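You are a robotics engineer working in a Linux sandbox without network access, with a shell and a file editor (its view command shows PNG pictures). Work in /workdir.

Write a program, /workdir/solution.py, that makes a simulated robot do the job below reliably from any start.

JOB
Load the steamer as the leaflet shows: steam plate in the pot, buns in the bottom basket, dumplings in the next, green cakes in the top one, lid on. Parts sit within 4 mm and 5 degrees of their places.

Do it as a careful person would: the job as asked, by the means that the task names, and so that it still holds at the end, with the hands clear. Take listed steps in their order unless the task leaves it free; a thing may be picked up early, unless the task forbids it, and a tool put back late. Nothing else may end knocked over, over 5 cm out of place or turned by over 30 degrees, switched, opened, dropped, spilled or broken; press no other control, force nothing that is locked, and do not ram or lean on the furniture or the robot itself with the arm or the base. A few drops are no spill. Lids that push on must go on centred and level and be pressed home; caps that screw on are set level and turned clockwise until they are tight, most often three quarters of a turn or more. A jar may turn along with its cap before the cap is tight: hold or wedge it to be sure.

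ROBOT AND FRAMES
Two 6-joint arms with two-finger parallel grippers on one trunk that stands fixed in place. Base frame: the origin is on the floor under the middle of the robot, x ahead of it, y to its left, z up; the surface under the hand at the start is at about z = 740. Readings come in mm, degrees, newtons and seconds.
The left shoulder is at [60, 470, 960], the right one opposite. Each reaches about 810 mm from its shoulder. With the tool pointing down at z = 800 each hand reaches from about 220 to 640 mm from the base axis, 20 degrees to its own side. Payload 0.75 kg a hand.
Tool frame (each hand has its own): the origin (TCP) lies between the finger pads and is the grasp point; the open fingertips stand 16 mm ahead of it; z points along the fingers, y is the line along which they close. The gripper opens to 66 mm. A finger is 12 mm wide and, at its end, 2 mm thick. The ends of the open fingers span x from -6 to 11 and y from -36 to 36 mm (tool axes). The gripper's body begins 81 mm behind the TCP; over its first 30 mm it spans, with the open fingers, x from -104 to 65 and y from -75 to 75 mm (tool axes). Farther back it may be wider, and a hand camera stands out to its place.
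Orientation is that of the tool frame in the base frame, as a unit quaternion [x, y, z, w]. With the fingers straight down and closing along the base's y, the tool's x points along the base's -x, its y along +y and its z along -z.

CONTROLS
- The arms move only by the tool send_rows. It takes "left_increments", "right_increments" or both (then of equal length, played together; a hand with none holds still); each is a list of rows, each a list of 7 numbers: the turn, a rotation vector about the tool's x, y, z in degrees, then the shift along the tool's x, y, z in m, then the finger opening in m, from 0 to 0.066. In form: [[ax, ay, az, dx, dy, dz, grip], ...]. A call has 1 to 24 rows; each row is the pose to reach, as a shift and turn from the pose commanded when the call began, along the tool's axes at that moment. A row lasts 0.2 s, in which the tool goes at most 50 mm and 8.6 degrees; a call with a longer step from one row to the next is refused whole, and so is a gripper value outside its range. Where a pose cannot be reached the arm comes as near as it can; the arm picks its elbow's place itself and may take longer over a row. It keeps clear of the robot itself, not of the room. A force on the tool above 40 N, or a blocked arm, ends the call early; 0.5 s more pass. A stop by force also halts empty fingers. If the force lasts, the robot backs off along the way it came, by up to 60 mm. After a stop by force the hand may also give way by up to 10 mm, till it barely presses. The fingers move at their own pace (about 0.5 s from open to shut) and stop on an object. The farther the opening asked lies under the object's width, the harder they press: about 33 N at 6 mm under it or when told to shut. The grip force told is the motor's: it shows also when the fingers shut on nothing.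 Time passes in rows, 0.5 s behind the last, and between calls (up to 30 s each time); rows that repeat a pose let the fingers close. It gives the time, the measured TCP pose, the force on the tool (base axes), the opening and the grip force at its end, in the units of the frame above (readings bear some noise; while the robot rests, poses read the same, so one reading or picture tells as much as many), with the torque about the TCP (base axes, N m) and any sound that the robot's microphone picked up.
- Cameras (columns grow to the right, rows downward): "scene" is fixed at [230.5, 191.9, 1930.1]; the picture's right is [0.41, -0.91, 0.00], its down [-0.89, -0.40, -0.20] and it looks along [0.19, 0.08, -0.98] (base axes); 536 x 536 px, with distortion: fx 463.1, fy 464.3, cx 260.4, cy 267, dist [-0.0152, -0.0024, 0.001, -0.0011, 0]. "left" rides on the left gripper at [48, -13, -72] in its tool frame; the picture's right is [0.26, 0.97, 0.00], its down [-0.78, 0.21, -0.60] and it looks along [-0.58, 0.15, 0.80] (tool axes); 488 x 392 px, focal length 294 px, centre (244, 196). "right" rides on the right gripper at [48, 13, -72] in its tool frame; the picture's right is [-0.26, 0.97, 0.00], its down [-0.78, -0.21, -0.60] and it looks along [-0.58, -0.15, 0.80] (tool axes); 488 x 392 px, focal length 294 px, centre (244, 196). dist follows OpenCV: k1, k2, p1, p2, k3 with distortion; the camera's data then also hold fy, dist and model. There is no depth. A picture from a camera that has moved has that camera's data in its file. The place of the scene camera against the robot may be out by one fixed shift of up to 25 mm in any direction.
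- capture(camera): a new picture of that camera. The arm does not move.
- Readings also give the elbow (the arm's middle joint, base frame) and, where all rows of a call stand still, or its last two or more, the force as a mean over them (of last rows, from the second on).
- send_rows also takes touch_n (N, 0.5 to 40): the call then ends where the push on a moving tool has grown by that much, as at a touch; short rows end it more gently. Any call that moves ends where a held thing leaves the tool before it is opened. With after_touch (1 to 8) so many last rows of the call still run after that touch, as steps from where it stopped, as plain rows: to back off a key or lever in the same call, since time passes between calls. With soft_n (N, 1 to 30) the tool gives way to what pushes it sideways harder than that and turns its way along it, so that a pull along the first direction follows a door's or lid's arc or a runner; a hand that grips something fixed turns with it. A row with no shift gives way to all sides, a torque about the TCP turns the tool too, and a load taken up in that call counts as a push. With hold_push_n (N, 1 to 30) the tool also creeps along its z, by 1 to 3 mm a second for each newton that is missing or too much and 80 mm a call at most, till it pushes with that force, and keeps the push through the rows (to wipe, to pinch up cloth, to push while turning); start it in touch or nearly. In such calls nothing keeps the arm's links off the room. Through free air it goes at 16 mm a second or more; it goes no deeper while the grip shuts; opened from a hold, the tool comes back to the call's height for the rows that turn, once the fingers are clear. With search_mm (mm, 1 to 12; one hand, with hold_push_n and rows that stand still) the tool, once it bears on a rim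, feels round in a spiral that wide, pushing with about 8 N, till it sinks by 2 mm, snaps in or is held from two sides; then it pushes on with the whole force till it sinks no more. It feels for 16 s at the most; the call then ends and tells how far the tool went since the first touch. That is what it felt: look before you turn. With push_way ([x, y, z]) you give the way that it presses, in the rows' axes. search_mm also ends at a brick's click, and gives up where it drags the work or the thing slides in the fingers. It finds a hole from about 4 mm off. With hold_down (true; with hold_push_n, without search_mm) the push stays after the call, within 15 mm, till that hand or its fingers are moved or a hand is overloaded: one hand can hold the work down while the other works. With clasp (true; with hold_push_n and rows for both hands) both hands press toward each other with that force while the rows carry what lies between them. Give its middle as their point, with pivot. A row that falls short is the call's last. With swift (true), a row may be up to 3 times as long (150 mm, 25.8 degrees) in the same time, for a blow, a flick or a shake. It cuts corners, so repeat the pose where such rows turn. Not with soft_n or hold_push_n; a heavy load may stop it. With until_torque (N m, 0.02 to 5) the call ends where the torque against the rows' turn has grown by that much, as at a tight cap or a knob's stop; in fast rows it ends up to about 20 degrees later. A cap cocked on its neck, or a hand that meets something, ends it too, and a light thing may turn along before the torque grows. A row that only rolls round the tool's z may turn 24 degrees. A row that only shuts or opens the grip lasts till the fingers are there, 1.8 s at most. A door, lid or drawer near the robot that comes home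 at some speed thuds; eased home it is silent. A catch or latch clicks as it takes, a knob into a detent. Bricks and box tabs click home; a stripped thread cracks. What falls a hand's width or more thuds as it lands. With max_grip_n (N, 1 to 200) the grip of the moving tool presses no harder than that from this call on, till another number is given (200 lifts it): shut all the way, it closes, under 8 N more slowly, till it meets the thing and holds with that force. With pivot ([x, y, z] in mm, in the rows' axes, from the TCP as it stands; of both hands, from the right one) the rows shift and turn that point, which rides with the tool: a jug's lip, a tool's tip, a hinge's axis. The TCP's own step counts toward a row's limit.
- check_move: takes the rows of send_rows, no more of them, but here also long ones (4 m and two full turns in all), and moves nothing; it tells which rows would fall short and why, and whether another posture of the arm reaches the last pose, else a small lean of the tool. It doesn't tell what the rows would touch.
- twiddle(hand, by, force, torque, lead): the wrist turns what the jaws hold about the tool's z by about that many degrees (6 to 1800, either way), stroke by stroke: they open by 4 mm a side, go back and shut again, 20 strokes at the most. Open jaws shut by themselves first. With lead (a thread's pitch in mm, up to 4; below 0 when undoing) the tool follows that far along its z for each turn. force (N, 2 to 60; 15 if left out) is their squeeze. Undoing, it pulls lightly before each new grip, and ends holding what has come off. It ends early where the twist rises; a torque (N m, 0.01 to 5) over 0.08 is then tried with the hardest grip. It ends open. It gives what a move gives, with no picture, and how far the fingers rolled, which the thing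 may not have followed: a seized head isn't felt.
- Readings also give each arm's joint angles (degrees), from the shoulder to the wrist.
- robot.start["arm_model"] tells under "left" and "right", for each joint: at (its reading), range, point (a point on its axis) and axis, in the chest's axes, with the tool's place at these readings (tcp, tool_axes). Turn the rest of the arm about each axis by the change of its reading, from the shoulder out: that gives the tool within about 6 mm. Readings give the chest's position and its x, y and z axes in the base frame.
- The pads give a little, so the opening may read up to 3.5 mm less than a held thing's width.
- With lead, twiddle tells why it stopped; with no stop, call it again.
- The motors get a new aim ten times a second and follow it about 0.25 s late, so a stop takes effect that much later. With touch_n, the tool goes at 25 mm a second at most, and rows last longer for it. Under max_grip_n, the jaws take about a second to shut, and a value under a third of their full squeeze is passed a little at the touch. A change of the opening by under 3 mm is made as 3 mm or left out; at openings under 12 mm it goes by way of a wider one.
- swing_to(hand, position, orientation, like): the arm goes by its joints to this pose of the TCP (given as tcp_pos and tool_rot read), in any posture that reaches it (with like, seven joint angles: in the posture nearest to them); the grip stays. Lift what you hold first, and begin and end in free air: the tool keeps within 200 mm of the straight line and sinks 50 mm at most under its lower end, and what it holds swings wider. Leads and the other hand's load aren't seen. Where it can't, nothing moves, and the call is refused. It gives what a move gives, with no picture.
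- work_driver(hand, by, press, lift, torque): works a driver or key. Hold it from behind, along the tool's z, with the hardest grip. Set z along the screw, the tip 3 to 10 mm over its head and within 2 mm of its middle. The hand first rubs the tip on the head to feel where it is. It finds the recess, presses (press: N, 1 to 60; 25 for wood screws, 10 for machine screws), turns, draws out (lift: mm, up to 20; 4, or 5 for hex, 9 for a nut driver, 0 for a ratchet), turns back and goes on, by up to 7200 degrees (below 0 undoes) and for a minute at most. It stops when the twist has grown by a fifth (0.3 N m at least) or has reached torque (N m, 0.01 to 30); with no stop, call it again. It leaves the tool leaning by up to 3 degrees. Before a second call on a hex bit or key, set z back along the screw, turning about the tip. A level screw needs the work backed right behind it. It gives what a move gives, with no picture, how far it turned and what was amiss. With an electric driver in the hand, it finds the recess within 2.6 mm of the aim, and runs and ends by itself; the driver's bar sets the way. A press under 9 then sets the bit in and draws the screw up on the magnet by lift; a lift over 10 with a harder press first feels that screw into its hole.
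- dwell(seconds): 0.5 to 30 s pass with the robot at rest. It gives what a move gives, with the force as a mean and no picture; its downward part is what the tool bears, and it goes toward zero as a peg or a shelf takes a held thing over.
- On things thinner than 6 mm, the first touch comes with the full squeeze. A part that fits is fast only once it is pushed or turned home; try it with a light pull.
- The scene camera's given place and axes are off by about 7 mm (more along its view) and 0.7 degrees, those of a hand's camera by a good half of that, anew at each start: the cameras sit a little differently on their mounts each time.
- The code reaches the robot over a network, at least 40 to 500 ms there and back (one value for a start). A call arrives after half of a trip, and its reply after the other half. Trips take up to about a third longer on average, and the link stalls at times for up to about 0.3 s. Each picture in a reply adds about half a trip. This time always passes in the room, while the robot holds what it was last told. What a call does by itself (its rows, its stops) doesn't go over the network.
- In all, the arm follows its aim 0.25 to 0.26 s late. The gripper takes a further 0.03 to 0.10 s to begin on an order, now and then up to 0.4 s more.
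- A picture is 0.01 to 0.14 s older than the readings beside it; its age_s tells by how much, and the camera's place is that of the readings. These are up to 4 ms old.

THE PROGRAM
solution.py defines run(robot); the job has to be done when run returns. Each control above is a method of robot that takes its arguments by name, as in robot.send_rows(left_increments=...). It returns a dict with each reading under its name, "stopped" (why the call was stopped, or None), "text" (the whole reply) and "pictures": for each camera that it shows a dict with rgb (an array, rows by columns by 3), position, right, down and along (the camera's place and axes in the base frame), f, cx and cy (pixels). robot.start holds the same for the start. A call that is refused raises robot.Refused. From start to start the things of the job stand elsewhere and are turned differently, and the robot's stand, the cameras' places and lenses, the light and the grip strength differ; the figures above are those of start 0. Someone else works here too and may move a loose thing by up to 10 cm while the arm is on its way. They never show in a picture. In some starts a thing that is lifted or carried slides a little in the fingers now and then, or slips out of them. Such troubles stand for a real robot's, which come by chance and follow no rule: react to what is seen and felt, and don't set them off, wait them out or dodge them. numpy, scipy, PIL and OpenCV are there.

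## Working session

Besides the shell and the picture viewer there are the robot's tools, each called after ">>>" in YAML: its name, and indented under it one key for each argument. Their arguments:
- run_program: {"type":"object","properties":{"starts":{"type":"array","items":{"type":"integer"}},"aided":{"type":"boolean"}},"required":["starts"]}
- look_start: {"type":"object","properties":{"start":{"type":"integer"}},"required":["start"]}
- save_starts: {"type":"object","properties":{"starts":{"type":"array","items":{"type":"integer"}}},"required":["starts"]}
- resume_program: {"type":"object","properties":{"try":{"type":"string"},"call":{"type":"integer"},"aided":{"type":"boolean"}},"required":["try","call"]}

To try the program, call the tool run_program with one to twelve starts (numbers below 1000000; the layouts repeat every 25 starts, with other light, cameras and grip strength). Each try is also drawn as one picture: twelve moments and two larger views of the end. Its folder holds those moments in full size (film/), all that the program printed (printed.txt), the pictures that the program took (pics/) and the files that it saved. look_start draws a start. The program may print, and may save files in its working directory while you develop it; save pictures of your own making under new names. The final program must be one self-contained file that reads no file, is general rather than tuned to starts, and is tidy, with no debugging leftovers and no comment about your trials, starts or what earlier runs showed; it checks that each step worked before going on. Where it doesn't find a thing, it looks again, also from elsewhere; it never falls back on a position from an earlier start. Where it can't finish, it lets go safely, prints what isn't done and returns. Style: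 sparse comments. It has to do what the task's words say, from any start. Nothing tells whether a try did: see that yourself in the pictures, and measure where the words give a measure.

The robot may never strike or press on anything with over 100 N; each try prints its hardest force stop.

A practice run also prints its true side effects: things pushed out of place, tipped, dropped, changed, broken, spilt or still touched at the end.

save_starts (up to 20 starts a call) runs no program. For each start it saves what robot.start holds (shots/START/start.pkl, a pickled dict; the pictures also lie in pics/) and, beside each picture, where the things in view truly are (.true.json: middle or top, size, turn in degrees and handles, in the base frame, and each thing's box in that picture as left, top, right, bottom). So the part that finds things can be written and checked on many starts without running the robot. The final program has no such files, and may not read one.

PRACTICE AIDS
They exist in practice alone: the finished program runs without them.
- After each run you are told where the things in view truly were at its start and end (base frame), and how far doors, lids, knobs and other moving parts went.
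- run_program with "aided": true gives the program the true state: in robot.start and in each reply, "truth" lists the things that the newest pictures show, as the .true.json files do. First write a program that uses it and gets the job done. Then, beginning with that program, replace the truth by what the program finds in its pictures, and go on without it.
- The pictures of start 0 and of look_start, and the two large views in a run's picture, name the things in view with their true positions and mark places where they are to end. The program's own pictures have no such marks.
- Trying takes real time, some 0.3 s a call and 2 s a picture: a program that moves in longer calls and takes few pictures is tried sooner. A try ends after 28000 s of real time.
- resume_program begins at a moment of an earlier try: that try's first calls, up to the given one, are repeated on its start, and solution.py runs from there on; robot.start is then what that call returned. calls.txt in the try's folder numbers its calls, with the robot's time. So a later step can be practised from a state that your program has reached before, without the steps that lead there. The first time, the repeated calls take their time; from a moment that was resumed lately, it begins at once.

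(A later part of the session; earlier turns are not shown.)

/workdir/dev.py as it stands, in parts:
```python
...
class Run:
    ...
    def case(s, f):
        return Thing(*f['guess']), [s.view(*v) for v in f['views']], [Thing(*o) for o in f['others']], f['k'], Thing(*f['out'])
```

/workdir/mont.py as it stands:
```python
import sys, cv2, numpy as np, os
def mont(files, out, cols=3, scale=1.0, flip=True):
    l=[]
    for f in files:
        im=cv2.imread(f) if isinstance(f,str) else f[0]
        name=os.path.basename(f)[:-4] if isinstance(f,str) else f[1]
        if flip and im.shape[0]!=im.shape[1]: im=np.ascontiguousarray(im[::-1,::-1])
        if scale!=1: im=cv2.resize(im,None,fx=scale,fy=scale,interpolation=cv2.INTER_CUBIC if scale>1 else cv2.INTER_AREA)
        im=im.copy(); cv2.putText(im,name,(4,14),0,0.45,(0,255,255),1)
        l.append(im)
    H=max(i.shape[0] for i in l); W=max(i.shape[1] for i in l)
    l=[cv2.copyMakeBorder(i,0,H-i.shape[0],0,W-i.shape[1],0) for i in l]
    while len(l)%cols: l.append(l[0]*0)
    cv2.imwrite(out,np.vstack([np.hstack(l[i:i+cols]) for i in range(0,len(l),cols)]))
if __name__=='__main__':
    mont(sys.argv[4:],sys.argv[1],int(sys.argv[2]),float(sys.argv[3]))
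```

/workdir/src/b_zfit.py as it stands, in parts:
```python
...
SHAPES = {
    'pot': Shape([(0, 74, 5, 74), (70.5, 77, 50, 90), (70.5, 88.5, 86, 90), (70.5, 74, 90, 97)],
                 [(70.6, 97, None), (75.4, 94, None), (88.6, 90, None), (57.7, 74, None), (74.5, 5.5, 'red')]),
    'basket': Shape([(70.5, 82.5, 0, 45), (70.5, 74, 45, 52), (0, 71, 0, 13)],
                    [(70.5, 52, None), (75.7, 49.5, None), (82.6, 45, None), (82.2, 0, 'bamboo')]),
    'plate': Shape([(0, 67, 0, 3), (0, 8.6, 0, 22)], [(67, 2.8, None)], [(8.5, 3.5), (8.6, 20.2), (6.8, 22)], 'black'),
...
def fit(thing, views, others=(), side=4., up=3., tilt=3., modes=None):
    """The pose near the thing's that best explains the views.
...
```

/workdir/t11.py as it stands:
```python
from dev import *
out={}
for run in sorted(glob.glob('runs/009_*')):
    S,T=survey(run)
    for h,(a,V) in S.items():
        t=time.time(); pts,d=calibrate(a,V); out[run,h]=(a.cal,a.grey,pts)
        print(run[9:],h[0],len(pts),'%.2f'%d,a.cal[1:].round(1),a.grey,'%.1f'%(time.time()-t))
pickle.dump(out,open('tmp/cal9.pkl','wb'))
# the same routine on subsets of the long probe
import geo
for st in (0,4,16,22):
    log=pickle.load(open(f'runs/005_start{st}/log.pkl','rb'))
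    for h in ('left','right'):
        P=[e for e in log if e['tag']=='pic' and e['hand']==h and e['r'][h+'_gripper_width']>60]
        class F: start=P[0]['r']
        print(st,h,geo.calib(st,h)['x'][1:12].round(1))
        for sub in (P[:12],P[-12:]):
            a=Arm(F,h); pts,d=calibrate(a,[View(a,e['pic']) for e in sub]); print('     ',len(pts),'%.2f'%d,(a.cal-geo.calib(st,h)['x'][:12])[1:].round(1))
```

```bash
cd /workdir; sed -n 361,715p src/e_job.py; cat src/z_dev.py; cat build.sh
```

```text
        pos, rot = arm.taken_at = arm.pose()
        self.room.things.remove(thing)
        arm.load = Thing(thing.kind, (thing.pos - pos) @ rot, thing.axis @ rot)
        arm.load.pos[1] += radius * np.sign(arm.load.middle[1]) - arm.load.middle[1]
        arm.load.yaw = None if thing.yaw is None else thing.yaw - heading(rot)
        arm.grasp = arm.load.copy()
        self.check_load(arm, arm.look())  # dbg
        arm.line(pos + UP * LIFT, rot)

    def check_load(self, arm, view):
        """Refits the load, which can slide between the pads and swing about their line."""
        (pos, rot), guess = arm.pose(), arm.carried(arm.grasp)
        turns = rot.T * np.array([[1.], [1. if guess.kind == 'bun' else 4.], [1.]])
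        slides = np.array([[2.1, 0, 1.3], [0, .5, 0], [-.3, 0, .5]]) if guess.kind in FOOD else np.diag([3., .5, 3.])
        modes = np.vstack([np.c_[slides @ rot.T, np.zeros((3, 3))],
                           np.c_[np.cross(np.radians(turns), guess.middle - pos - rot @ PINCH), turns]])
        seen = fit(guess, [view], modes=modes)
        dbg('  load', (seen.middle - guess.middle) @ rot, 'axis', 57.3 * (seen.axis - guess.axis) @ rot, 'match', float(seen.match), seen.points, arm.width)
        if seen.points > 15 and seen.match > .4:
            arm.load.become(Thing(seen.kind, (seen.pos - pos) @ rot, seen.axis @ rot))

    def put_pose(self, arm, place, shift=0., keep=False):
        """The tool pose that stands the load on its place: the best one, or the one turned as now."""
        (pos, rot), held, goal = arm.pose(), arm.carried(arm.load), place.thing()
        pos, rot = ((pos - held.pos) @ upright(held.axis))[None], (upright(held.axis).T @ rot)[None]
        turned = heading(tipped(goal.shape, pos, rot, place.tip)[1][0])
        yaws, extra = heading(arm.pose()[1]) - turned + (np.zeros(1) if keep else np.arange(-180, 180, 5.)), 0
        if place.yaw is not None:
            twist = half_turn(place.yaw - arm.load.yaw - heading(arm.pose()[1]))
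            extra = 0 if keep else 20 * (np.arange(-180, 180, 5) % 180 != 0)
            yaws = yaws + (0 if keep and abs(twist) > 15 else twist)
        if not keep:
            cost = self.put_costs(arm, place, self.room.things, pos, rot, yaws)[0] + extra
            dbg('  put', float(cost.min()))
            if cost.min() > 4 * BEARABLE:
                raise Trouble('the %s cannot be put down as it is held' % held.kind)
            yaws = yaws[[np.argmin(cost)]]
        pos, rot = around(goal, *tipped(goal.shape, pos, rot, place.tip), yaws)
        return pos[0, 0] + place.nudge + shift, rot[0, 0]

    def put(self, arm, thing, place):
        food, shift = thing.kind in FOOD, 0.
        self.check_load(arm, arm.look())
        pos, rot = self.put_pose(arm, place)
        self.travel(arm, arm.joints(pos + UP * LIFT, rot))
        if place.base:
            self.watch_pot()
        view = arm.look()
        self.check_load(arm, view)
        if place.base and food:
            seen = fit(place.base, [view], self.room.but(place.base) + [arm.carried(arm.load)], side=2., up=.7, tilt=.3)
            dbg('  base', seen.pos - place.base.pos, float(seen.match), seen.points)
            if seen.points > 40 and seen.match > .5:
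                shift = seen.pos - place.base.pos
        hover, within = (6., .8) if food else (17., .6)
        for first in (True, False):
            pos, rot = self.put_pose(arm, place, shift, keep=True)
            q = arm.raised(arm.joints(pos, rot), hover)
            if first:
                arm.line(*arm.pose(q))
                self.check_load(arm, arm.look())
            elif place.base:
                arm.settle(q, within, arm.load.pos)
        arm.lower(arm.pose()[0][2] - pos[2] + (1.5 if food else 2.5))
        dbg('  down', arm.carried(arm.load).pos - place.thing().pos, float(arm.carried(arm.load).tilt))
        if arm.pose()[0][2] - pos[2] > 10:
            arm.line(pos + UP * LIFT, rot, 8.)
            self.pot_known &= not place.base
            raise Trouble('something is in the way of the %s' % thing.kind)
        self.release(arm, thing, None if place.tip else place.thing())

    def release(self, arm, thing, there=None):
        thing.become(there or arm.carried(arm.load))
        thing.yaw = None if arm.load.yaw is None else arm.load.yaw + heading(arm.pose()[1])
        self.room.things.append(thing)
        arm.load = None
        self.back_off(arm, thing)

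    def back_off(self, arm, thing):
        arm.set_fingers(min(GRIPS[thing.kind][2] + (7 if thing.kind in FOOD else 14), OPEN))
        pos, rot = arm.pose()
        for way in (UP * LIFT, -rot[:, 2] * LIFT, UP * LIFT / 2):
            if in_range(arm.joints(pos + way, rot), .08):
                return arm.line(pos + way, rot, 8.)

    def transfer(self, arm, thing, place):
        dbg('TRANSFER', arm.hand, thing.kind, thing.pos, place.thing().pos, place.tip)
        try:
            self.take(arm, thing, place)
            self.put(arm, thing, place)
        except Trouble as trouble:
            dbg('failed:', trouble)
            self.recover(arm, thing, isinstance(trouble, Slip))
            raise

    def recover(self, arm, thing, slipped):
        """Frees the hand after a transfer went wrong: puts the load back, or looks where it fell."""
        if not arm.load:
            if arm.opening < OPEN:
                self.back_off(arm, thing)
            return
        if not slipped:
            try:
                pos, rot = arm.taken_at
                self.travel(arm, arm.joints(pos + UP * LIFT, rot))
                arm.line(pos, rot, 8.)
            except Trouble as trouble:
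                print('while putting back:', trouble)
        below = Thing(thing.kind, arm.carried(arm.load).middle)
        floors = [t.pos[2] + (FLOOR if thing.kind in FOOD else t.shape.height)
                  for t in self.stack if apart(t, below) < t.shape.radius]
        below.pos[2] = max(floors + [self.room.level(below.pos)])
        self.release(arm, thing, below)
        self.search(thing)

    def relay(self, thing, place, to_beat=np.inf, reserved=()):
        """Sets the thing down where the left arm gets at it well, unless that costs more than given.

        Food that has tumbled is turned towards upright on the way.
        """
        ways, things = [(0., 0.)], self.room.but(thing) + list(reserved)
        if tumbled(thing):
            most = RIGHTS_ITSELF[thing.kind]
            ways += [(most / 2, 0.), (most, 0.), (most, 10.), (most, 22.), (min(thing.tilt, 90.), 0.), (thing.tilt, 0.)]
        options = []
        for tip, drop in ways:
            options.append(self.best_relay(thing, place, things, tip, drop))
            if options[-1][0] < BEARABLE:
                break
        cost, arm, there, in_way = min(options, key=lambda option: option[0])
        if min(cost, to_beat) > 3 * BEARABLE:
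            raise Trouble('the %s is out of reach' % thing.kind)
        if cost >= to_beat:
            return False
        for piece in in_way:
            self.set_aside(piece, [there.thing()])
        overturned = tumbled(thing)
        self.transfer(arm, thing, there)
        if overturned:
            self.search(thing)
        return True

    def set_aside(self, piece, reserved=()):
        self.relay(piece, Place(piece.kind, UP * 270, self.stack[0]), reserved=reserved)

    def bring(self, thing, place):
        for relays in range(4):
            direct = self.plan(self.left, thing, place)[0]
            if direct < EASY or (relays and not tumbled(thing)) or not self.relay(thing, place, direct):
                break
        self.transfer(self.left, thing, place)

    # ------------------------------------------------------------ the pot

    def shift_steamer(self, shift):
        pot = self.stack[0]
        for thing in [t for t in self.room.things if t is pot or (apart(t, pot) < 80 and t.pos[2] > pot.pos[2] + 50)]:
            thing.pos = thing.pos + shift

    def wall_seen(self):
        """Where the right camera sees the pot's wall, counted from the pot's mapped place."""
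        spot = red_wall(self.right.look(), self.stack[0])
        dbg('  wall', None if spot is None else spot - self.stack[0].pos - self.wall)
        return self.wall if spot is None else spot - self.stack[0].pos

    def watch_pot(self):
        shift = self.wall_seen() - self.wall
        if norm(shift) > 18:
            self.shift_steamer(shift)
            self.pot_known = False
            raise Trouble('the pot had been moved')

    def measure(self, top):
        """Fits the pot and the topmost part from the same views, taken around the near handle."""
        pot, self.pot_known = self.stack[0], False
        for _ in range(4):
            inward = shoulder('left') - pot.pos
            near = np.degrees(np.arctan2(inward[1], inward[0]))
            near += 0 if pot.yaw is None else np.clip(half_turn(pot.yaw - near), -40, 40)
            centre = Thing('lid', [*pot.pos[:2], (pot.middle[2] + top.middle[2]) / 2])
            views = [self.view(self.left, centre, (-110, 0, 165), towards=turn(UP * (near + angle)) @ [.55, 0, .84])
                     for angle in (-60, 0, 60)]
            seen = fit(pot, views, self.room.but(pot), side=7., up=1.5, tilt=.2)
            dbg('  pot', seen.pos, seen.pos - pot.pos, float(seen.match), seen.points, [np.round(v.pos - pot.pos).tolist() for v in views])
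            found = seen.points > 60 and seen.match > .5
            shift = seen.pos - pot.pos if found else self.wall_seen() - self.wall
            self.shift_steamer(shift)
            if found and norm(shift) < 12:
                break
        else:
            raise Trouble('the pot cannot be measured')
        pot.yaw, self.wall, self.pot_known = handle_direction(pot, views[1:2]), self.wall_seen(), True
        dbg('  handle', float(pot.yaw), [float(handle_direction(pot, [v])) for v in views])
        if top is not pot:
            if not self.refit(top, views, side=3., up=3., tilt=1.5):
                if top in self.stack:
                    raise Trouble('the %s is not where it was' % top.kind)
                self.search(top)
            elif top.kind == 'basket':
                top.yaw = slat_direction(top, views)

    def slide_pot(self):
        """Draws the empty pot towards the left arm, with the open fingers inside it."""
        arm, pot = self.left, self.stack[0]
        spots = pot.pos + np.vstack([circle(72) * SLIDE * k for k in (0, .5, .75, 1)])
        room = np.min([norm((spots - t.pos)[:, :2]) - t.shape.radius - 18 * (t.kind in FOOD) for t in self.room.but(pot)]
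                      + [self.room.off_board(spots) + 6], axis=0) - pot.shape.radius
        far = norm((spots - shoulder('left'))[:, :2]) + 3 * np.maximum(-room, 0)
        way = spots[np.argmin(far)] - pot.pos
        dbg('SLIDE', way, float(far[0]), float(far.min()))
        if far[0] < FAR or far.min() > far[0] - 15:
            return
        for lean in (12, 24, 36):
            rot = tool(np.degrees(np.arctan2(-way[1], -way[0])), lean)
            touch = pot.pos + unit(way) * (44 - lean / 3) + UP * 81 - rot[:, 2] * 16
            clear = touch - unit(way) * 14
            if in_range(arm.joints(np.array([clear + UP * LIFT, touch + way]), rot), -.1).all():
                self.travel(arm, arm.joints(clear + UP * LIFT, rot))
                self.watch_pot()
                arm.line(clear, rot)
                self.shift_steamer(way)
                try:
                    arm.line(touch + way, rot, 5.)
                    dbg('  slid', arm.pose()[0] - touch)
                finally:
                    self.pot_known = False
                    arm.line(arm.pose()[0] - unit(way) * 12, rot)
                    arm.line(arm.pose()[0] + UP * LIFT, rot)
                return self.measure(pot)

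    # ------------------------------------------------------------ the leaflet's steps

    def seated(self, part, place):
        self.measure(part)
        pot, slack = self.stack[0], min(place.misses, 3)
        off = max(apart(part, pot), apart(part, place.base))
        twist = 0 if place.yaw is None else abs(half_turn(part.yaw - pot.yaw))
        dbg('SEATED', part.kind, part.pos - place.thing().pos, 'pot', (part.pos - pot.pos)[:2], float(part.tilt), float(twist))
        return (off < 2.4 + .4 * slack and twist < 2.8 + .5 * slack
                and abs(part.pos[2] - place.thing().pos[2]) < 3 + .3 * slack and part.tilt < 1.5 + .3 * slack)

    def seat(self, kind, base):
        """Sets a part on the steamer, if need be again, till it is measured to sit in its place."""
        pot, part, place = self.stack[0], None, Place(kind, UP, base)
        for _ in range(TRIES):
            try:
                if not self.pot_known:
                    self.measure(part if part in self.room.things and apart(part, pot) < 40 else self.stack[-1])
                    if kind == 'plate' and not place.misses:
                        self.slide_pot()
                to_axis = (pot.pos - base.pos) * [1, 1, 0]
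                place.offset = UP * SEAT[kind, base.kind] + to_axis / max(norm(to_axis), 1)
                place.yaw = pot.yaw if kind == 'basket' else None
                if part not in self.room.things:
                    if not (self.stock(kind, 1) or self.stock(kind, 1)):
                        break
                    part = min(self.loose(kind), key=lambda t: apart(t, pot))
                for piece in self.lying_on(part):
                    self.set_aside(piece)
                self.bring(part, place)
                if self.seated(part, place):
                    self.room.things = self.room.but(*self.lying_on(base))
                    self.stack.append(part)
                    return part
                place.missed(part)
            except Trouble as trouble:
                print('trying again:', trouble)
        raise Trouble('the %s could not be seated' % kind)

    def inspect(self, basket):
        """Measures the basket and all that lies in it."""
        if not self.pot_known:
            self.measure(basket)
        views = self.views(self.left, basket, 2)
        seen = fit(basket, views, self.room.but(basket), side=2., up=1., tilt=.3)
        dbg('  basket', seen.pos - basket.pos, float(seen.match), seen.points)
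        self.pot_known = seen.match > .5 and apart(seen, basket) < 3.5
        if not self.pot_known:
            self.measure(basket)
            views = self.views(self.left, basket, 2)
            seen = fit(basket, views, self.room.but(basket), side=2., up=1., tilt=.3)
        for piece in self.lying_on(basket):
            piece.pos = piece.pos + seen.pos - basket.pos
            if self.refit(piece, views, .6, side=3., up=1.5, tilt=1. if piece.kind == 'bun' else 4.) is False:
                self.search(piece)
            else:
                piece.pos = piece.pos - seen.pos + basket.pos

    def next_move(self, basket, kind, places):
        """The piece to move next and its place in the basket, or None when all lie right."""
        pieces, inside = self.loose(kind), self.lying_on(basket)
        for piece in inside:
            place = min(places, key=lambda p: apart(p.thing(), piece))
            dbg('  lies', piece.kind, piece.pos - place.thing().pos, float(piece.tilt), place.misses)
            crowded = any(apart(place.thing(), other) < 1.9 * piece.shape.radius for other in inside if other is not piece)
            if piece.kind != kind or (crowded and apart(place.thing(), piece) > 12):
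                return piece, None
        for piece in sorted(inside, key=lambda t: -min(apart(p.thing(), t) for p in places)):
            place = min(places, key=lambda p: apart(p.thing(), piece))
            if (apart(place.thing(), piece) > 2.6 + .5 * place.misses or piece.tilt > 12
                    or piece.pos[2] - place.thing().pos[2] > 6):
                place.missed(piece)
                return piece, place
        for place in sorted(places, key=lambda p: -norm(p.thing().pos - shoulder('left'))):
            if all(apart(place.thing(), piece) > 12 for piece in inside):
                return min([t for t in pieces if t not in inside], key=lambda t: norm(t.pos - shoulder('left'))), place

    def fill(self, basket, kind):
        """Lays the food in its ring, the far places first."""
        pot, (radius, first) = self.stack[0], RINGS[kind]
        places, ahead = [Place(kind, UP, basket) for _ in range(FOOD[kind])], half_turn(pot.yaw)
        for attempt in range(2 * TRIES + len(places)):
            try:
                if attempt:
                    self.inspect(basket)
                yaw = ahead + (half_turn(pot.yaw - ahead) + half_turn(basket.yaw - ahead)) / 2 + first
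                for place, way in zip(places, circle(len(places)) @ turn(UP * yaw).T):
                    place.offset = way * radius + UP * FLOOR + (pot.pos - basket.pos) * [.5, .5, 0]
                if all(len(self.stock(kind, len(places))) < len(places) for _ in range(2)):
                    break
                move = self.next_move(basket, kind, places)
                if not move:
                    self.pot_known = False
                    return
                self.bring(*move) if move[1] else self.set_aside(move[0])
            except Trouble as trouble:
                print('trying again:', trouble)
        raise Trouble('the %ss could not be laid in their places' % kind)

    def load(self):
        self.survey()
        base = self.stack[0]
        self.seat('plate', base)
        self.to_do.pop(0)
        for kind in FOOD:
            base = self.seat('basket', base)
            self.to_do.pop(0)
            self.fill(base, kind)
            self.to_do.pop(0)
        self.seat('lid', base)
        self.to_do.pop(0)

    def park(self):
        if self.active:
            self.travel(self.active, self.rest(self.active))


def run(robot):
    job = Job(robot)
    for work in (job.load, job.park):
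        try:
            work()
        except Trouble as trouble:
            print('stopped:', trouble)
    print('not done: ' + ', '.join(job.to_do) if job.to_do else 'the steamer is loaded')


# dev logging
import pickle as _pk, time as _time, traceback as _tb, sys as _sys
_FITS, _JOB = [], []
class _Spy:
    def __init__(s, robot):
        s._r = robot; s.start = robot.start; s.Refused = robot.Refused; s.log = [('start', {}, s._strip(robot.start))]
    def _strip(s, r):
        r = dict(r)
        if r.get('pictures'): r['pictures'] = {k: {a: b for a, b in v.items() if a != 'rgb'} for k, v in r['pictures'].items()}
        return r
    def __getattr__(s, name):
        def call(**k):
            try: r = getattr(s._r, name)(**k)
            except s.Refused as e:
                s.log.append((name, k, {'refused': str(e)})); raise
            s.log.append((name, k, s._strip(r))); return r
        return call
_look, _fit, _init = Arm.look, fit, Job.__init__
def _spy_look(arm):
    v = _look(arm); v.index = len(SPY.log) - 1; return v
def _spy_init(job, robot):
    _init(job, robot); _JOB.append(job)
def fit(thing, views, others=(), *a, **k):
    k.update(zip(('side', 'up', 'tilt'), a)); out = _fit(thing, views, others, **k); t = lambda o: (o.kind, o.pos.copy(), o.axis.copy())
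    _FITS.append(dict(call=len(SPY.log), by=_sys._getframe(1).f_code.co_name + '<' + _sys._getframe(2).f_code.co_name, guess=t(thing), views=[(v.index, v.arm.hand, v.width) for v in views], others=[t(o) for o in others], k=k, out=t(out), match=out.match, points=out.points))
    return out
Arm.look, Job.__init__ = _spy_look, _spy_init
_run = run
def run(robot, where='.'):
    global SPY
    SPY = spy = _Spy(robot); t = _time.time(); c = _time.process_time()
    try: _run(spy)
    except Exception: print(_tb.format_exc()[-330:]); _NOTES.append(_tb.format_exc())
    finally:
        if where == '.':
            _pk.dump(spy.log, open('log.pkl', 'wb'))
            open('notes.txt', 'w').write('\n'.join(_NOTES))
        _pk.dump(dict(fits=_FITS, arms={a.hand: (a.cal, a.shift, a.grey) for a in _JOB[0].arms}), open(where + '/fits.pkl', 'wb'))
        print('calls', len(spy.log), 'real', round(_time.time() - t), 'cpu', round(_time.process_time() - c))
#!/bin/bash
cd /workdir/src; cat a_*.py b_*.py c_*.py d_*.py e_*.py ${1:+../probes/$1} z_dev.py > ../solution.py; cd ..; python3 -c "import solution"
```

```bash
cd /workdir; ls runs | grep ^015; for d in runs/015_*; do echo "== $d"; tail -n 6 $d/printed.txt | cut -c1-160; done; cat dev.py; cat ev.py
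```

```text
015_start1
015_start10
015_start13
015_start14
015_start16
015_start17
015_start2
015_start20
015_start23
015_start3
015_start5
015_start8
== runs/015_start1
== runs/015_start10
trying again: the cake is out of reach
trying again: the cake is out of reach
trying again: the cake is out of reach
stopped: the cakes could not be laid in their places
not done: cakes, lid
calls 1389 real 4744 cpu 380
== runs/015_start13
trying again: the pot cannot be measured
trying again: the pot cannot be measured
trying again: the pot cannot be measured
stopped: the basket could not be seated
not done: bottom basket, buns, middle basket, dumplings, top basket, cakes, lid
calls 483 real 2611 cpu 209
== runs/015_start14
trying again: the pot cannot be measured
trying again: the pot cannot be measured
trying again: the pot cannot be measured
stopped: the basket could not be seated
not done: middle basket, dumplings, top basket, cakes, lid
calls 618 real 2791 cpu 272
== runs/015_start16
trying again: the pot cannot be measured
trying again: the pot cannot be measured
trying again: the pot cannot be measured
stopped: the basket could not be seated
not done: bottom basket, buns, middle basket, dumplings, top basket, cakes, lid
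calls 505 real 2567 cpu 224
== runs/015_start17
trying again: the pot cannot be measured
trying again: the pot cannot be measured
trying again: the pot cannot be measured
stopped: the basket could not be seated
not done: bottom basket, buns, middle basket, dumplings, top basket, cakes, lid
calls 467 real 2481 cpu 265
== runs/015_start2
trying again: the cake slipped out of the fingers
the steamer is loaded
calls 817 real 3331 cpu 279
== runs/015_start20
== runs/015_start23
trying again: the pot cannot be measured
trying again: the pot cannot be measured
trying again: the pot cannot be measured
stopped: the basket could not be seated
not done: middle basket, dumplings, top basket, cakes, lid
calls 865 real 3374 cpu 268
== runs/015_start3
trying again: the pot cannot be measured
trying again: the pot cannot be measured
trying again: the pot cannot be measured
stopped: the basket could not be seated
not done: bottom basket, buns, middle basket, dumplings, top basket, cakes, lid
calls 455 real 2462 cpu 270
== runs/015_start5
trying again: the pot cannot be measured
trying again: the pot cannot be measured
trying again: the pot cannot be measured
stopped: the lid could not be seated
not done: lid
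calls 1564 real 4625 cpu 333
== runs/015_start8
trying again: the bun slipped out of the fingers
trying again: a cake is gone from its place
trying again: the cake slipped out of the fingers
the steamer is loaded
calls 1127 real 3904 cpu 307
"""Offline helpers: load the sources and recorded runs."""
import glob, pickle, json, sys, os, time
import numpy as np, cv2
np.set_printoptions(precision=2, suppress=True, linewidth=200)
from mont import mont
SRC = sorted(glob.glob('/workdir/src/[a-y]_*.py'))
for _f in SRC: exec(compile(open(_f).read(), _f, 'exec'))
def loadlog(run):
    log = pickle.load(open(f'{run}/log.pkl', 'rb'))
    files = [f for f in sorted(glob.glob(f'{run}/pics/*.png'), key=lambda f: int(os.path.basename(f).split('_')[0])) if not os.path.basename(f).startswith('000')]
    caps = [e for e in log if e[0] == 'capture']
    for e, f in zip(caps, files):
        assert e[1]['camera'] in f
        e[2]['pictures'][e[1]['camera']]['file'] = f
    return log
def withrgb(p):
    return dict(p, rgb=np.ascontiguousarray(cv2.imread(p['file'])[..., ::-1]))
class Fake:
    def __init__(s, log): s.start = log[0][2]
def survey(run):
    log = loadlog(run); out = {}
    for h in ('left', 'right'):
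        a = Arm(Fake(log), h)
        out[h] = a, [View(a, withrgb(e[2]['pictures'][h])) for e in log if e[0] == 'capture' and e[1]['camera'] == h]
    truth = {(t['name'], tuple(t['centre'])): t for e in log for t in e[2].get('truth') or []}
    return out, list(truth.values())
def draw(view, things, k=1., crop=None):
    im = cv2.resize(view.rgb[..., ::-1], None, fx=k, fy=k, interpolation=cv2.INTER_CUBIC).copy()
    for t in things:
        if unit(t.middle - view.pos) @ view.axes[:, 2] < .3: continue
        for pts, col, own in curves(t, view):
            px = view.project(pts); ok = sample(view.free, px) > .9
            if ok.any(): ok[ok] = ~hidden(pts[ok], view.pos, [o for o in things if o is not t] + [t] * own)
            for p in (px[ok] + .5) * k - .5: cv2.circle(im, tuple((p * 16).astype(int)), 14, (255, 0, 255) if col else (0, 255, 255), -1, cv2.LINE_AA, 4)
    if crop is not None:
        c = ((view.project(crop[0][None])[0] + .5) * k).astype(int); r = crop[1]
        im = cv2.getRectSubPix(im, (2 * r, 2 * r), tuple(map(float, c)))
    return np.ascontiguousarray(im[::-1, ::-1])
KIND = lambda n: [k for k in ('pot', 'plate', 'basket', 'lid', 'bun', 'dumpling', 'cake', 'board') if k in n][0]
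class End(BaseException): pass
class Replay:
    class Refused(Exception): pass
    def __init__(s, run, stop=None):
        s.log = loadlog(run); s.start = s.log[0][2]; s.i = 1; s.stop = stop or len(s.log)
    def __getattr__(s, name):
        def call(**k):
            if s.i >= s.stop or s.log[s.i][0] != name: raise End('%d %s' % (s.i, name))
            r = dict(s.log[s.i][2]); s.i += 1
            if 'refused' in r: raise s.Refused(r['refused'])
            if r.get('pictures'): r['pictures'] = {h: withrgb(p) for h, p in r['pictures'].items()}
            return r
        return call
def replay(run, stop=None, fn='load'):
    r = Replay(run, stop); job = Job(r)
    try: getattr(job, fn)()
    except End as e: print('end', e)
    except Trouble as e: print('trouble', e)
    return job
def spy_fits(run, stop=None):
    """Replays a run; returns job and list of (call index, guess, views, others, kwargs, result)."""
    global fit
    r = Replay(run, stop); job = Job(r); fits = []; real = fit
    def spy(thing, views, others=(), **k):
        out = real(thing, views, others, **k); fits.append((r.i, thing.copy(), list(views), [o.copy() for o in others], k, out)); return out
    fit = spy
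    try: job.load()
    except (End, Trouble) as e: print('end', e)
    fit = real
    return job, fits
class Run:
    def __init__(s, run):
        s.name = run; s.log = loadlog(run); d = pickle.load(open(run + '/fits.pkl', 'rb')); s.fits = d['fits']; s.arms = {}
        for h, (cal, shift, grey) in d['arms'].items():
            a = s.arms[h] = Arm(Fake(s.log), h); a.cal, a.shift, a.grey = cal, shift, grey
        s.first = next(i for i, e in enumerate(s.log) if e[0] == 'capture' and e[1]['camera'] == 'right')
    def view(s, index, hand=None, width=None):
        hand = s.log[index][1]['camera']; a = s.arms[hand]
        a.width = width or next(e[2][hand + '_gripper_width'] for e in s.log[index::-1] if hand + '_gripper_width' in e[2])
        v = View(a, withrgb(s.log[index][2]['pictures'][hand])); v.index = index; return v
    def case(s, f):
        return Thing(*f['guess']), [s.view(*v) for v in f['views']], [Thing(*o) for o in f['others']], f['k'], Thing(*f['out'])
"""Compare measured seats with the truth in aided logs."""
import sys, pickle, re, numpy as np
np.set_printoptions(precision=1, suppress=True, linewidth=200)
KIND = lambda n: [k for k in ('pot', 'plate', 'basket', 'lid', 'bun', 'dumpling', 'cake', 'board') if k in n][0]
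RINGS = {'bun': (41., 45., 4), 'dumpling': (44., 36., 5), 'cake': (44., 36., 5)}
def final(run):
    """Last truth of what is in the steamer, by level."""
    log = pickle.load(open(run + '/log.pkl', 'rb')); pot = None; levels = {}; parts = {}
    for i, e in enumerate(log):
        T = e[2].get('truth') or []
        if e[0] != 'capture': continue
        for t in T:
            if KIND(t['name']) == 'pot': pot = t
        if pot is None: continue
        near = [t for t in T if np.hypot(*(np.array(t['centre'][:2]) - pot['centre'][:2])) < 75 and t['centre'][2] < 1000]
        for t in near:
            k = KIND(t['name']); z = t['centre'][2]
            if k in ('plate', 'lid'): parts[k] = (t, pot)
            if k == 'basket' and abs((z - 856 + 22) % 45 - 22) < 3: parts['b%d' % round((z - 856) / 45)] = (t, pot)
        for lv in range(3):
            b = parts.get('b%d' % lv)
            food = [t for t in near if KIND(t['name']) in RINGS and 0 < t['foot_top_z'][0] - (830 + 45 * lv) < 20]
            if b and food and len(food) >= len(levels.get(lv, ([],))[0]): levels[lv] = (food, b[0], pot)
    return parts, levels
if __name__ == '__main__':
    for run in sys.argv[1:]:
        parts, levels = final(run); out = [run[5:]]
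        for k in ('plate', 'b0', 'b1', 'b2', 'lid'):
            if k in parts:
                t, p = parts[k]; d = np.array(t['centre']) - p['centre']
                out.append('%s %d,%d t%d' % (k, d[0], d[1], t['tilt']) + (' y%d' % ((t['yaw'] - p['yaw'] + 90) % 180 - 90) if k[0] == 'b' else ''))
            else: out.append(k + ' MISSING')
        print(' | '.join(out)); out = []
        for lv, (food, b, p) in sorted(levels.items()):
            o = []
            for t in food:
                r, a0, n = RINGS[KIND(t['name'])]; a = np.radians(p['yaw'] + a0 + np.arange(n) * 360 / n)
                d = np.array(t['centre'][:2]) - b['centre'][:2] - r * np.c_[np.cos(a), np.sin(a)]
                o.append('%.1f' % np.hypot(*d.T).min() + ('/t%d' % t['tilt'] if t['tilt'] > 1 else ''))
            out.append('%s: %s' % (','.join(sorted({KIND(t['name']) for t in food})), ' '.join(o)))
        print('     ', ' | '.join(out))
```

```bash
cd /workdir; cat mock.py; cat tmp/t11.py; cat tmp/food.py; cat tmp/bask.py; free -m; df -h /workdir | tail -1
```

```text
"""Kinematic stand-in for the simulator, to exercise the job's logic. usage: mock.py start [seed slip]"""
import sys, dev
from dev import *
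start = sys.argv[1]; seed = int(sys.argv[2]) if len(sys.argv) > 2 else 0; SLIP = float(sys.argv[3]) if len(sys.argv) > 3 else 0
rng = np.random.default_rng(seed)
things, board, leaflet, extent, first = pickle.load(open('tmp/map_%s.pkl' % start, 'rb'))
def make():
    out = []
    for k, p, a, y in things: t = Thing(k, p, a); t.yaw = y; out.append(t)
    return out
W = Room(); W.things, W.board, W.leaflet = make(), board, leaflet
W.things[0].yaw = -30. if start != '13' else -3.
def fall(t, random=False):
    m = t.middle; tilt = t.tilt
    if t.kind in FOOD:
        if random: tilt = rng.choice([0, 90, 180] if t.kind != 'bun' else [0, 180]); t.axis = circle(36)[rng.integers(36)]; m = m + rng.normal(size=3) * 15
        side = unit(t.axis * [1, 1, 0])
        lim = {'bun': (70, 70), 'dumpling': (35, 140), 'cake': (50, 125)}[t.kind]
        t.axis = UP if tilt < lim[0] else -UP if tilt >= lim[1] else side
    else: t.axis = UP
    z = W.level(m)
    for o in W.things:
        d = norm((o.pos - m)[:2])
        if o is not t and o.kind not in FOOD and d < o.shape.radius and o.pos[2] < m[2]:
            z = max(z, o.pos[2] + (SEAT.get((t.kind, o.kind), 0) if t.kind not in FOOD else {'basket': 12, 'lid': 24}.get(o.kind, 3)))
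    t.pos = m - t.axis * t.shape.height / 2
    t.pos = t.pos + UP * (z - t.put(t.shape.dome if t.kind in FOOD else t.shape.skin)[:, 2].min())
class Robot:
    class Refused(Exception): pass
    start = first; calls = 0; worst = 0
    def __init__(s): s.held = {}; s.w = dict(left=66., right=66.)
    def reply(s, stopped=None):
        s.calls += 1; return dict(stopped=stopped)
    def swing_to(s, hand, position, orientation):
        s.q[hand] = s.cmd[hand] = inverse(hand, np.array(position), Rot.from_quat(orientation).as_matrix()); return s.reply()
    def send_rows(s, max_grip_n=None, **k):
        (name, rows), = k.items(); h = name.split('_')[0]; p0, r0 = forward(h, s.cmd[h]); assert len(rows) <= 24
        for row in np.array(rows):
            p, r = p0 + r0 @ row[3:6] * 1000, r0 @ turn(row[:3]); s.q[h] = s.cmd[h] = inverse(h, p, r)
            if h in s.held:
                t, lp, la, ly = s.held[h]; t.pos, t.axis = p + r @ lp, r @ la
                if ly is not None: t.yaw = ly + heading(r)
                if row[6] > .001: del s.held[h]; t.pos = t.pos + rng.normal(size=3) * .9; fall(t)
                elif rng.random() < SLIP:
                    del s.held[h]; fall(t, True); s.w[h] = 0; print('   (slip %s -> %s tilt %.0f)' % (t.kind, t.middle.round(), t.tilt)); return s.reply('stopped: the held thing left the tool; x')
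            if h not in s.held:
                if row[6] < .001 and s.w[h] > 0:
                    s.w[h] = 0
                    for t in W.things[1:]:
                        rad, hh, w, _ = GRIPS[t.kind]; rel = p + r @ PINCH - t.pos - t.axis * hh
                        if abs(norm(rel) - rad) < 7: s.held[h] = t, (t.pos - p) @ r, t.axis @ r, None if t.yaw is None else t.yaw - heading(r); s.w[h] = w - .5; break
                elif row[6] > .001: s.w[h] = row[6] * 1000
            load = s.held[h][0] if h in s.held else None
            g = W.gaps(*body(arms[h], s.q[h][None], max(s.w[h], 12)), W.but(load)).min()
            if g < -3.5: print('   (hand gap %.1f at %s)' % (g, p.round()))
        return s.reply()
robot = Robot(); job = Job(robot); arms = {a.hand: a for a in job.arms}
robot.q = {h: a.q for h, a in arms.items()}; robot.cmd = dict(robot.q)
def note(arm, reply): arm.q, arm.width = robot.q[arm.hand], robot.w[arm.hand]
Arm.note = note; Arm.play = lambda arm, q: (np.zeros(6), np.zeros(6))
class Shot:
    def __init__(s, arm): s.pos = arm.camera(arm.q)[0]; s.axes = arm.camera(arm.q)[1]; robot.calls += 1
    def sees(s, t): return unit(t.middle - s.pos) @ s.axes[:, 2] > .75 and norm(t.middle - s.pos) < 600
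Arm.look = lambda arm: Shot(arm)
def true(t, reach):
    c = [o for o in W.things if o.kind == t.kind and norm(o.middle - t.middle) < reach]
    return min(c, key=lambda o: norm(o.middle - t.middle)) if c else None
def seen_as(o):
    t = o.copy(); t.match, t.points = .8, 200; return t
def fit(t, views, others=(), **k):
    o = true(t, 16); out = t.copy(); out.points = 200 * any(v.sees(t) for v in views)
    return seen_as(o) if o and out.points and o.axis @ t.axis > .8 else out
def fit_tumbled(t, views, others): return seen_as(true(t, 16)) if true(t, 16) else t.copy()
def detect(kind, views, others, levels=(TABLE,), most=1):
    return [seen_as(o) for o in W.things if o.kind == kind and any(v.sees(o) for v in views) and not any(clash(o, k) for k in others) and (o.pos[2] < 790 or abs(o.middle[2] - np.array(levels) - 15).min() < 20)][:most]
dev.fit, dev.fit_tumbled, dev.detect = fit, fit_tumbled, detect
dev.slat_direction = lambda t, v: true(t, 16).yaw; dev.handle_direction = lambda t, v: W.things[0].yaw
dev.red_wall = lambda v, pot: W.things[0].pos + [-14, -58, 40]
_line = Arm.line
def line(arm, pos, rot, pace=12.):
    if pace == 5.: W.things[0].pos = job.stack[0].pos + [1, -1, 0]
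    _line(arm, pos, rot, pace)
Arm.line = line
def survey():
    for a in job.arms: a.swing(job.rest(a))
    r = job.room; r.things, r.board, r.leaflet, r.extent = make(), board, leaflet, extent; job.stack = r.things[:1]
job.survey = survey
t0 = time.time()
try: job.load(); job.park()
except Trouble as e: print('STOPPED', e)
finally: open('tmp/mock_%s.txt' % start, 'w').write('\n'.join(n for n in dev._NOTES if '   follow' not in n and '   route' not in n))
puts = [float(n.split()[-1]) for n in dev._NOTES if ' put ' in n]
print(start, 'left', job.to_do, 'calls', robot.calls, 'transfers', sum('TRANSFER' in n for n in dev._NOTES), 'worst puts', sorted(puts)[-3:], '%.0fs' % (time.time() - t0))
import sys; sys.path.insert(0,'/workdir')
import dev
from dev import *
for run in sys.argv[1:]:
    log = loadlog(run); job = Job(Fake(log)); t0 = time.time()
    caps = {h: [e for e in log if e[0] == 'capture' and e[1]['camera'] == h] for h in ('left', 'right')}
    firstr = next(i for i, e in enumerate(log) if e[0] == 'capture' and e[1]['camera'] == 'right')
    caps['left'] = [e for e in log[:firstr] if e[0] == 'capture']; caps['right'] = caps['right'][:16]
    def sweep(arm, jitter=0.):
        if jitter: raise Trouble('extra sweep')
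        return [View(arm, withrgb(e[2]['pictures'][arm.hand])) for e in caps[arm.hand]]
    job.sweep = sweep
    for a in job.arms: a.swing = lambda q: None
    try: job.survey()
    except Trouble as e: print('TROUBLE', e)
    truth = list({(t['name'], tuple(t['centre'])): t for h in caps for e in caps[h] for t in e[2].get('truth') or []}.values())
    out = []
    for t in job.room.things:
        c = [k for k in truth if KIND(k['name']) == t.kind]; k = min(c, key=lambda k: norm(k['centre'] - t.middle)) if c else None
        d = norm(k['centre'] - t.middle) if k else 999
        if d > 20 or t.match < .66 or abs(k['tilt'] - t.tilt) > 12: out.append('%s d%.0f m%.2f t%.0f/%s' % (t.kind, d, t.match, t.tilt, k and k['tilt']))
    print(run, len(job.room.things), '%.0fs' % (time.time() - t0), out, flush=True)
    if os.environ.get('V'): print('\n'.join(n for n in dev._NOTES)); dev._NOTES.clear()
    if len(job.room.things) == 20 and job.room.leaflet is not None:
        pickle.dump(([(t.kind, t.pos, t.axis, t.yaw) for t in job.room.things], job.room.board, job.room.leaflet, job.room.extent, log[0][2]), open('tmp/map_%s.pkl' % run.split('start')[1], 'wb'))
import sys,re,numpy as np
def vec(s): return np.array(s.split(),float)
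for run in sys.argv[1:]:
    L=[l for l in open(run+'/notes.txt').read().split('\n') if '   follow' not in l and '   route' not in l]
    print('==',run); cur=None
    for i,l in enumerate(L):
        m=re.match(r'(\d+) TRANSFER left (bun|dumpling|cake) \[(.*?)\] \[(.*?)\]',l)
        if m:
            cur=dict(call=m[1],kind=m[2],frm=vec(m[3]),to=vec(m[4]),loads=[]) if vec(m[4])[2]>800 else None; continue
        if 'TRANSFER' in l or 'failed' in l: cur=None
        if not cur: continue
        w=l.split()
        if w[1]=='plan' and 'down' not in cur: cur['g']=int(w[5])*6-12
        if w[1]=='load': cur['loads'].append(vec(re.search(r'\[(.*?)\]',l)[1]))
        if w[1]=='put': cur['put']=float(w[2])
        if w[1]=='base': cur['base']=vec(re.search(r'\[(.*?)\]',l)[1])
        if w[1]=='down': cur['down']=vec(re.search(r'\[(.*?)\]',l)[1])
        if w[1]=='refit' and w[2]==cur['kind'] and 'down' in cur:
            a=re.findall(r'\[(.*?)\]',l)
            if np.linalg.norm((vec(a[0])-cur['to'])[:2])<14:
                d=vec(a[0])-cur['to']; f=lambda v:' '.join('%4.1f'%x for x in v)
                print(cur['call'],cur['kind'][:3],'R' if cur['frm'][2]>800 else ' ','lean%3d'%cur['g'],'put%3.0f'%cur['put'],'| load',f(cur['loads'][0][::2]),'>',f(cur['loads'][-1][::2]),'| base',f(cur['base'][:2]),'| down',f(cur['down']),'| err',f(d[:2])); cur=None
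import sys,re,pickle,numpy as np
for run in sys.argv[1:]:
    log=pickle.load(open(run+'/log.pkl','rb')); L=open(run+'/notes.txt').read().split('\n'); print('==',run,[l for l in L if re.match(r'\d+ pot ',l)])
    on=False
    for l in L:
        w=l.split()
        if w[1]=='TRANSFER': on=w[2:4]==['left','basket']; ev={}
        if not on: continue
        if w[1]=='grasped': ev['g']=int(w[0])-1; width=w[3]
        if w[1]=='plan': g=int(w[5]); 
        if w[1]=='load': ev['h']=int(w[0])-1; ev.setdefault('l',[]).append(int(w[0])-1)
        if w[1]=='down': ev['d']=int(w[0])-1
        if w[1]=='SEATED':
            def T(i):
                e=log[i][2]; j=max(k for k in range(i+1) if 'left_tcp_pos' in log[k][2]); tcp=np.array(log[j][2]['left_tcp_pos'])
                b=[t for t in e.get('truth') or [] if 'basket' in t['name']]
                if not b: return None
                t=min(b,key=lambda t:np.linalg.norm((t['centre']-tcp)*[1,1,3])) if i<=ev['d']+1 else max(b,key=lambda t:t['centre'][2])
                x,y,z,w_=log[j][2]['left_tool_rot']; hd=np.degrees(np.arctan2(-2*(x*y-z*w_),1-2*(x*x+z*z)))
                return t,hd
            pot=[t for e in log[:ev['d']] for t in e[2].get('truth') or [] if 'pot' in t['name']][-1]
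            def S(i):
                r=T(i)
                if not r: return '-'
                t,hd=r; d=np.array(t['centre'])-pot['centre']
                return '%2d %2d %3d t%d y%2d'%(d[0],d[1],d[2],t['tilt'],(t['yaw']-pot['yaw']+90)%180-90)
            rel=lambda i:(T(i)[0]['yaw']-T(i)[1]) if T(i) else np.nan
            print(ev['g'],'lean%3d s%d w%s'%(g//2*6-18,g%2,width[:4]),'inhand yaw',*['%3.0f'%((rel(i)-rel(ev['g']-2)+90)%180-90) for i in ev['l'][:1]+ev['l'][-1:]],'| hover',S(ev['d']-1),'| down',S(ev['d']),'| open',S(ev['d']+1),'| end',S(int(w[0])-1),'| meas',w[-1]); on=False
               total        used        free      shared  buff/cache   available
Mem:            3984         367        3423          13         423        3616
Swap:              0           0           0
/dev/vda        252G  3.8G   78G   5% /
```

```bash
cd /workdir; cp -r src tmp/src_015; cat > tmp/pot1.py <<'E'
import sys; sys.path.insert(0,'/workdir')
import dev
from dev import *
variants = {'red': [(70.6, 97, None), (75.4, 94, None), (88.6, 90, None), (57.7, 74, None), (74.5, 5.5, 'red')],
            'none': [(70.6, 97, None), (75.4, 94, None), (88.6, 90, None), (57.7, 74, None), (74.5, 5.5, None)],
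            'nofoot': [(70.6, 97, None), (75.4, 94, None), (88.6, 90, None), (57.7, 74, None)]}
for run in sys.argv[1:]:
    R = Run(run); F = [f for f in R.fits if f['by'].startswith('measure') and f['guess'][0] == 'pot']
    print('==', run, len(F)); last = None; n = 0
    for f in F:
        key = len([o for o in f['others'] if o[1][2] > 800 and o[0] in ('basket', 'lid')])
        n = n + 1 if key == last else 0; last = key
        if n >= 2: continue
        g, views, others, k, out = R.case(f); s = '%4d lv%d' % (f['call'], key)
        for name, e in variants.items():
            SHAPES['pot'].edges = e; o = fit(g, views, others, **k)
            s += ' | %s %6.1f %6.1f %5.1f m%.2f n%d' % (name, *o.pos, o.match, o.points)
        print(s, flush=True)
E
python3 tmp/pot1.py runs/015_start{13,14,2} > tmp/o1.txt & python3 tmp/pot1.py runs/015_start{5,8,17} > tmp/o2.txt; wait; cat tmp/o1.txt tmp/o2.txt
```

```text
== runs/015_start13 39
  76 lv0 | red  625.7  275.1 739.9 m0.78 n908 | none  625.6  275.1 739.9 m0.81 n908 | nofoot  625.8  275.0 739.9 m0.83 n838
  89 lv0 | red  591.7  288.2 739.8 m0.74 n895 | none  591.6  288.2 739.9 m0.77 n896 | nofoot  591.9  288.2 739.8 m0.80 n820
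 201 lv1 | red  591.9  287.7 739.5 m0.42 n163 | none  591.5  288.0 738.8 m0.68 n163 | nofoot  592.0  287.9 740.0 m0.73 n90
 209 lv1 | red  591.7  287.8 739.7 m0.44 n163 | none  591.4  288.0 739.0 m0.69 n161 | nofoot  591.9  287.9 739.9 m0.73 n90
== runs/015_start14 43
  76 lv0 | red  513.0  203.1 739.5 m0.79 n935 | none  512.9  203.1 739.5 m0.82 n935 | nofoot  513.2  203.1 739.5 m0.84 n867
 146 lv0 | red  513.0  203.0 739.7 m0.76 n705 | none  512.8  203.0 739.7 m0.80 n705 | nofoot  513.1  203.0 739.7 m0.81 n639
 177 lv1 | red  513.0  202.9 739.4 m0.48 n162 | none  512.7  203.1 739.2 m0.68 n162 | nofoot  513.2  202.9 740.0 m0.75 n89
 185 lv1 | red  513.0  202.8 739.0 m0.47 n162 | none  512.7  202.8 738.7 m0.68 n163 | nofoot  513.3  202.8 739.7 m0.75 n88
 336 lv2 | red  513.3  202.7 738.8 m0.45 n171 | none  513.0  202.9 738.4 m0.68 n171 | nofoot  513.5  202.7 739.2 m0.76 n92
 344 lv2 | red  513.2  202.7 738.5 m0.46 n169 | none  513.1  202.8 738.3 m0.68 n170 | nofoot  513.4  202.8 739.2 m0.79 n93
== runs/015_start2 10
  76 lv0 | red  570.3  306.9 739.1 m0.82 n990 | none  570.2  306.9 739.1 m0.85 n993 | nofoot  570.4  306.9 739.0 m0.87 n920
 142 lv0 | red  570.2  306.9 739.0 m0.78 n751 | none  570.1  306.9 738.9 m0.82 n751 | nofoot  570.3  306.9 738.9 m0.84 n684
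 171 lv1 | red  570.1  306.7 738.0 m0.55 n161 | none  569.9  306.8 738.0 m0.72 n161 | nofoot  570.2  306.6 738.6 m0.74 n90
 337 lv1 | red  570.2  306.8 737.5 m0.55 n160 | none  570.0  306.8 737.2 m0.74 n160 | nofoot  570.3  306.6 738.0 m0.79 n89
 366 lv2 | red  570.4  306.3 737.9 m0.49 n171 | none  570.3  306.4 737.3 m0.69 n170 | nofoot  570.6  306.4 738.2 m0.78 n93
 374 lv2 | red  570.3  306.4 737.3 m0.51 n170 | none  570.1  306.3 737.3 m0.72 n170 | nofoot  570.5  306.3 737.8 m0.79 n95
 567 lv3 | red  570.3  306.6 737.3 m0.53 n162 | none  570.2  306.7 736.9 m0.72 n164 | nofoot  570.4  306.6 737.7 m0.80 n101
 787 lv3 | red  570.1  306.5 737.3 m0.54 n163 | none  570.0  306.6 737.2 m0.74 n163 | nofoot  570.3  306.5 737.8 m0.81 n100
 815 lv4 | red  570.5  306.5 737.5 m0.52 n156 | none  570.3  306.6 736.7 m0.70 n158 | nofoot  570.6  306.5 737.5 m0.77 n105
== runs/015_start5 46
  76 lv0 | red  620.4  189.6 741.1 m0.84 n907 | none  620.2  189.7 741.2 m0.86 n908 | nofoot  620.7  189.6 741.0 m0.88 n841
  89 lv0 | red  604.6  211.4 741.2 m0.82 n886 | none  604.5  211.4 741.2 m0.85 n887 | nofoot  604.8  211.3 741.2 m0.88 n806
 201 lv1 | red  604.9  211.2 740.1 m0.55 n166 | none  604.6  211.3 739.8 m0.74 n165 | nofoot  605.2  211.0 740.6 m0.83 n93
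 354 lv1 | red  605.2  211.2 739.8 m0.49 n168 | none  605.0  211.4 739.6 m0.70 n168 | nofoot  605.5  211.2 740.2 m0.77 n96
 472 lv2 | red  605.4  211.3 739.8 m0.58 n184 | none  605.0  211.5 739.9 m0.72 n185 | nofoot  605.6  211.2 739.8 m0.81 n99
 501 lv2 | red  605.2  211.4 739.7 m0.47 n174 | none  605.1  211.5 739.4 m0.66 n175 | nofoot  605.5  211.3 739.9 m0.78 n97
 941 lv3 | red  605.6  211.2 739.3 m0.58 n180 | none  605.4  211.2 739.2 m0.73 n180 | nofoot  605.8  211.0 739.3 m0.80 n106
1185 lv3 | red  605.4  211.3 739.4 m0.58 n179 | none  605.4  211.4 739.2 m0.75 n178 | nofoot  605.5  211.2 739.6 m0.81 n104
1327 lv4 | red  605.8  211.6 739.4 m0.57 n171 | none  605.7  211.6 739.2 m0.73 n171 | nofoot  606.0  211.4 739.8 m0.73 n108
1358 lv4 | red  605.9  211.4 739.9 m0.60 n170 | none  605.8  211.3 739.6 m0.75 n171 | nofoot  606.0  211.4 739.8 m0.79 n106
== runs/015_start8 14
  76 lv0 | red  617.3  237.9 741.3 m0.84 n947 | none  617.2  237.8 741.2 m0.86 n947 | nofoot  617.4  237.8 741.2 m0.88 n879
  89 lv0 | red  601.6  259.4 741.2 m0.83 n931 | none  601.4  259.5 741.2 m0.86 n931 | nofoot  601.7  259.4 741.2 m0.89 n851
 220 lv1 | red  601.9  259.4 740.3 m0.53 n161 | none  601.6  259.3 739.9 m0.74 n161 | nofoot  602.1  259.2 740.6 m0.84 n92
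 386 lv1 | red  601.8  259.3 739.9 m0.54 n163 | none  601.6  259.2 739.8 m0.74 n164 | nofoot  602.1  259.1 740.5 m0.82 n93
 416 lv2 | red  602.1  259.4 739.4 m0.51 n179 | none  601.9  259.3 739.2 m0.73 n176 | nofoot  602.3  259.2 739.9 m0.82 n96
 443 lv2 | red  602.0  259.3 739.2 m0.52 n175 | none  601.8  259.4 738.9 m0.70 n176 | nofoot  602.2  259.1 739.6 m0.83 n96
 664 lv3 | red  602.0  259.0 739.0 m0.53 n171 | none  613.6  250.2 739.1 m0.60 n74 | nofoot  602.2  258.8 739.3 m0.82 n103
 696 lv3 | red  602.0  259.0 739.1 m0.52 n173 | none  601.9  259.1 738.8 m0.72 n173 | nofoot  602.1  258.9 739.3 m0.82 n104
1125 lv4 | red  602.3  259.3 739.0 m0.53 n168 | none  602.2  259.4 738.5 m0.72 n168 | nofoot  602.4  259.3 739.2 m0.82 n110
== runs/015_start17 40
  76 lv0 | red  569.0   99.1 740.3 m0.77 n915 | none  568.8   99.2 740.4 m0.80 n916 | nofoot  569.2   99.0 740.3 m0.82 n850
  89 lv0 | red  553.6  122.2 740.1 m0.73 n913 | none  553.3  122.3 740.1 m0.77 n912 | nofoot  553.7  122.2 740.1 m0.79 n836
 220 lv1 | red  553.6  121.3 740.0 m0.39 n167 | none  553.2  121.6 739.4 m0.61 n167 | nofoot  553.8  121.3 740.3 m0.67 n91
 227 lv1 | red  553.7  121.4 739.5 m0.39 n165 | none  553.0  121.5 739.0 m0.60 n166 | nofoot  553.8  121.3 739.7 m0.67 n89
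```

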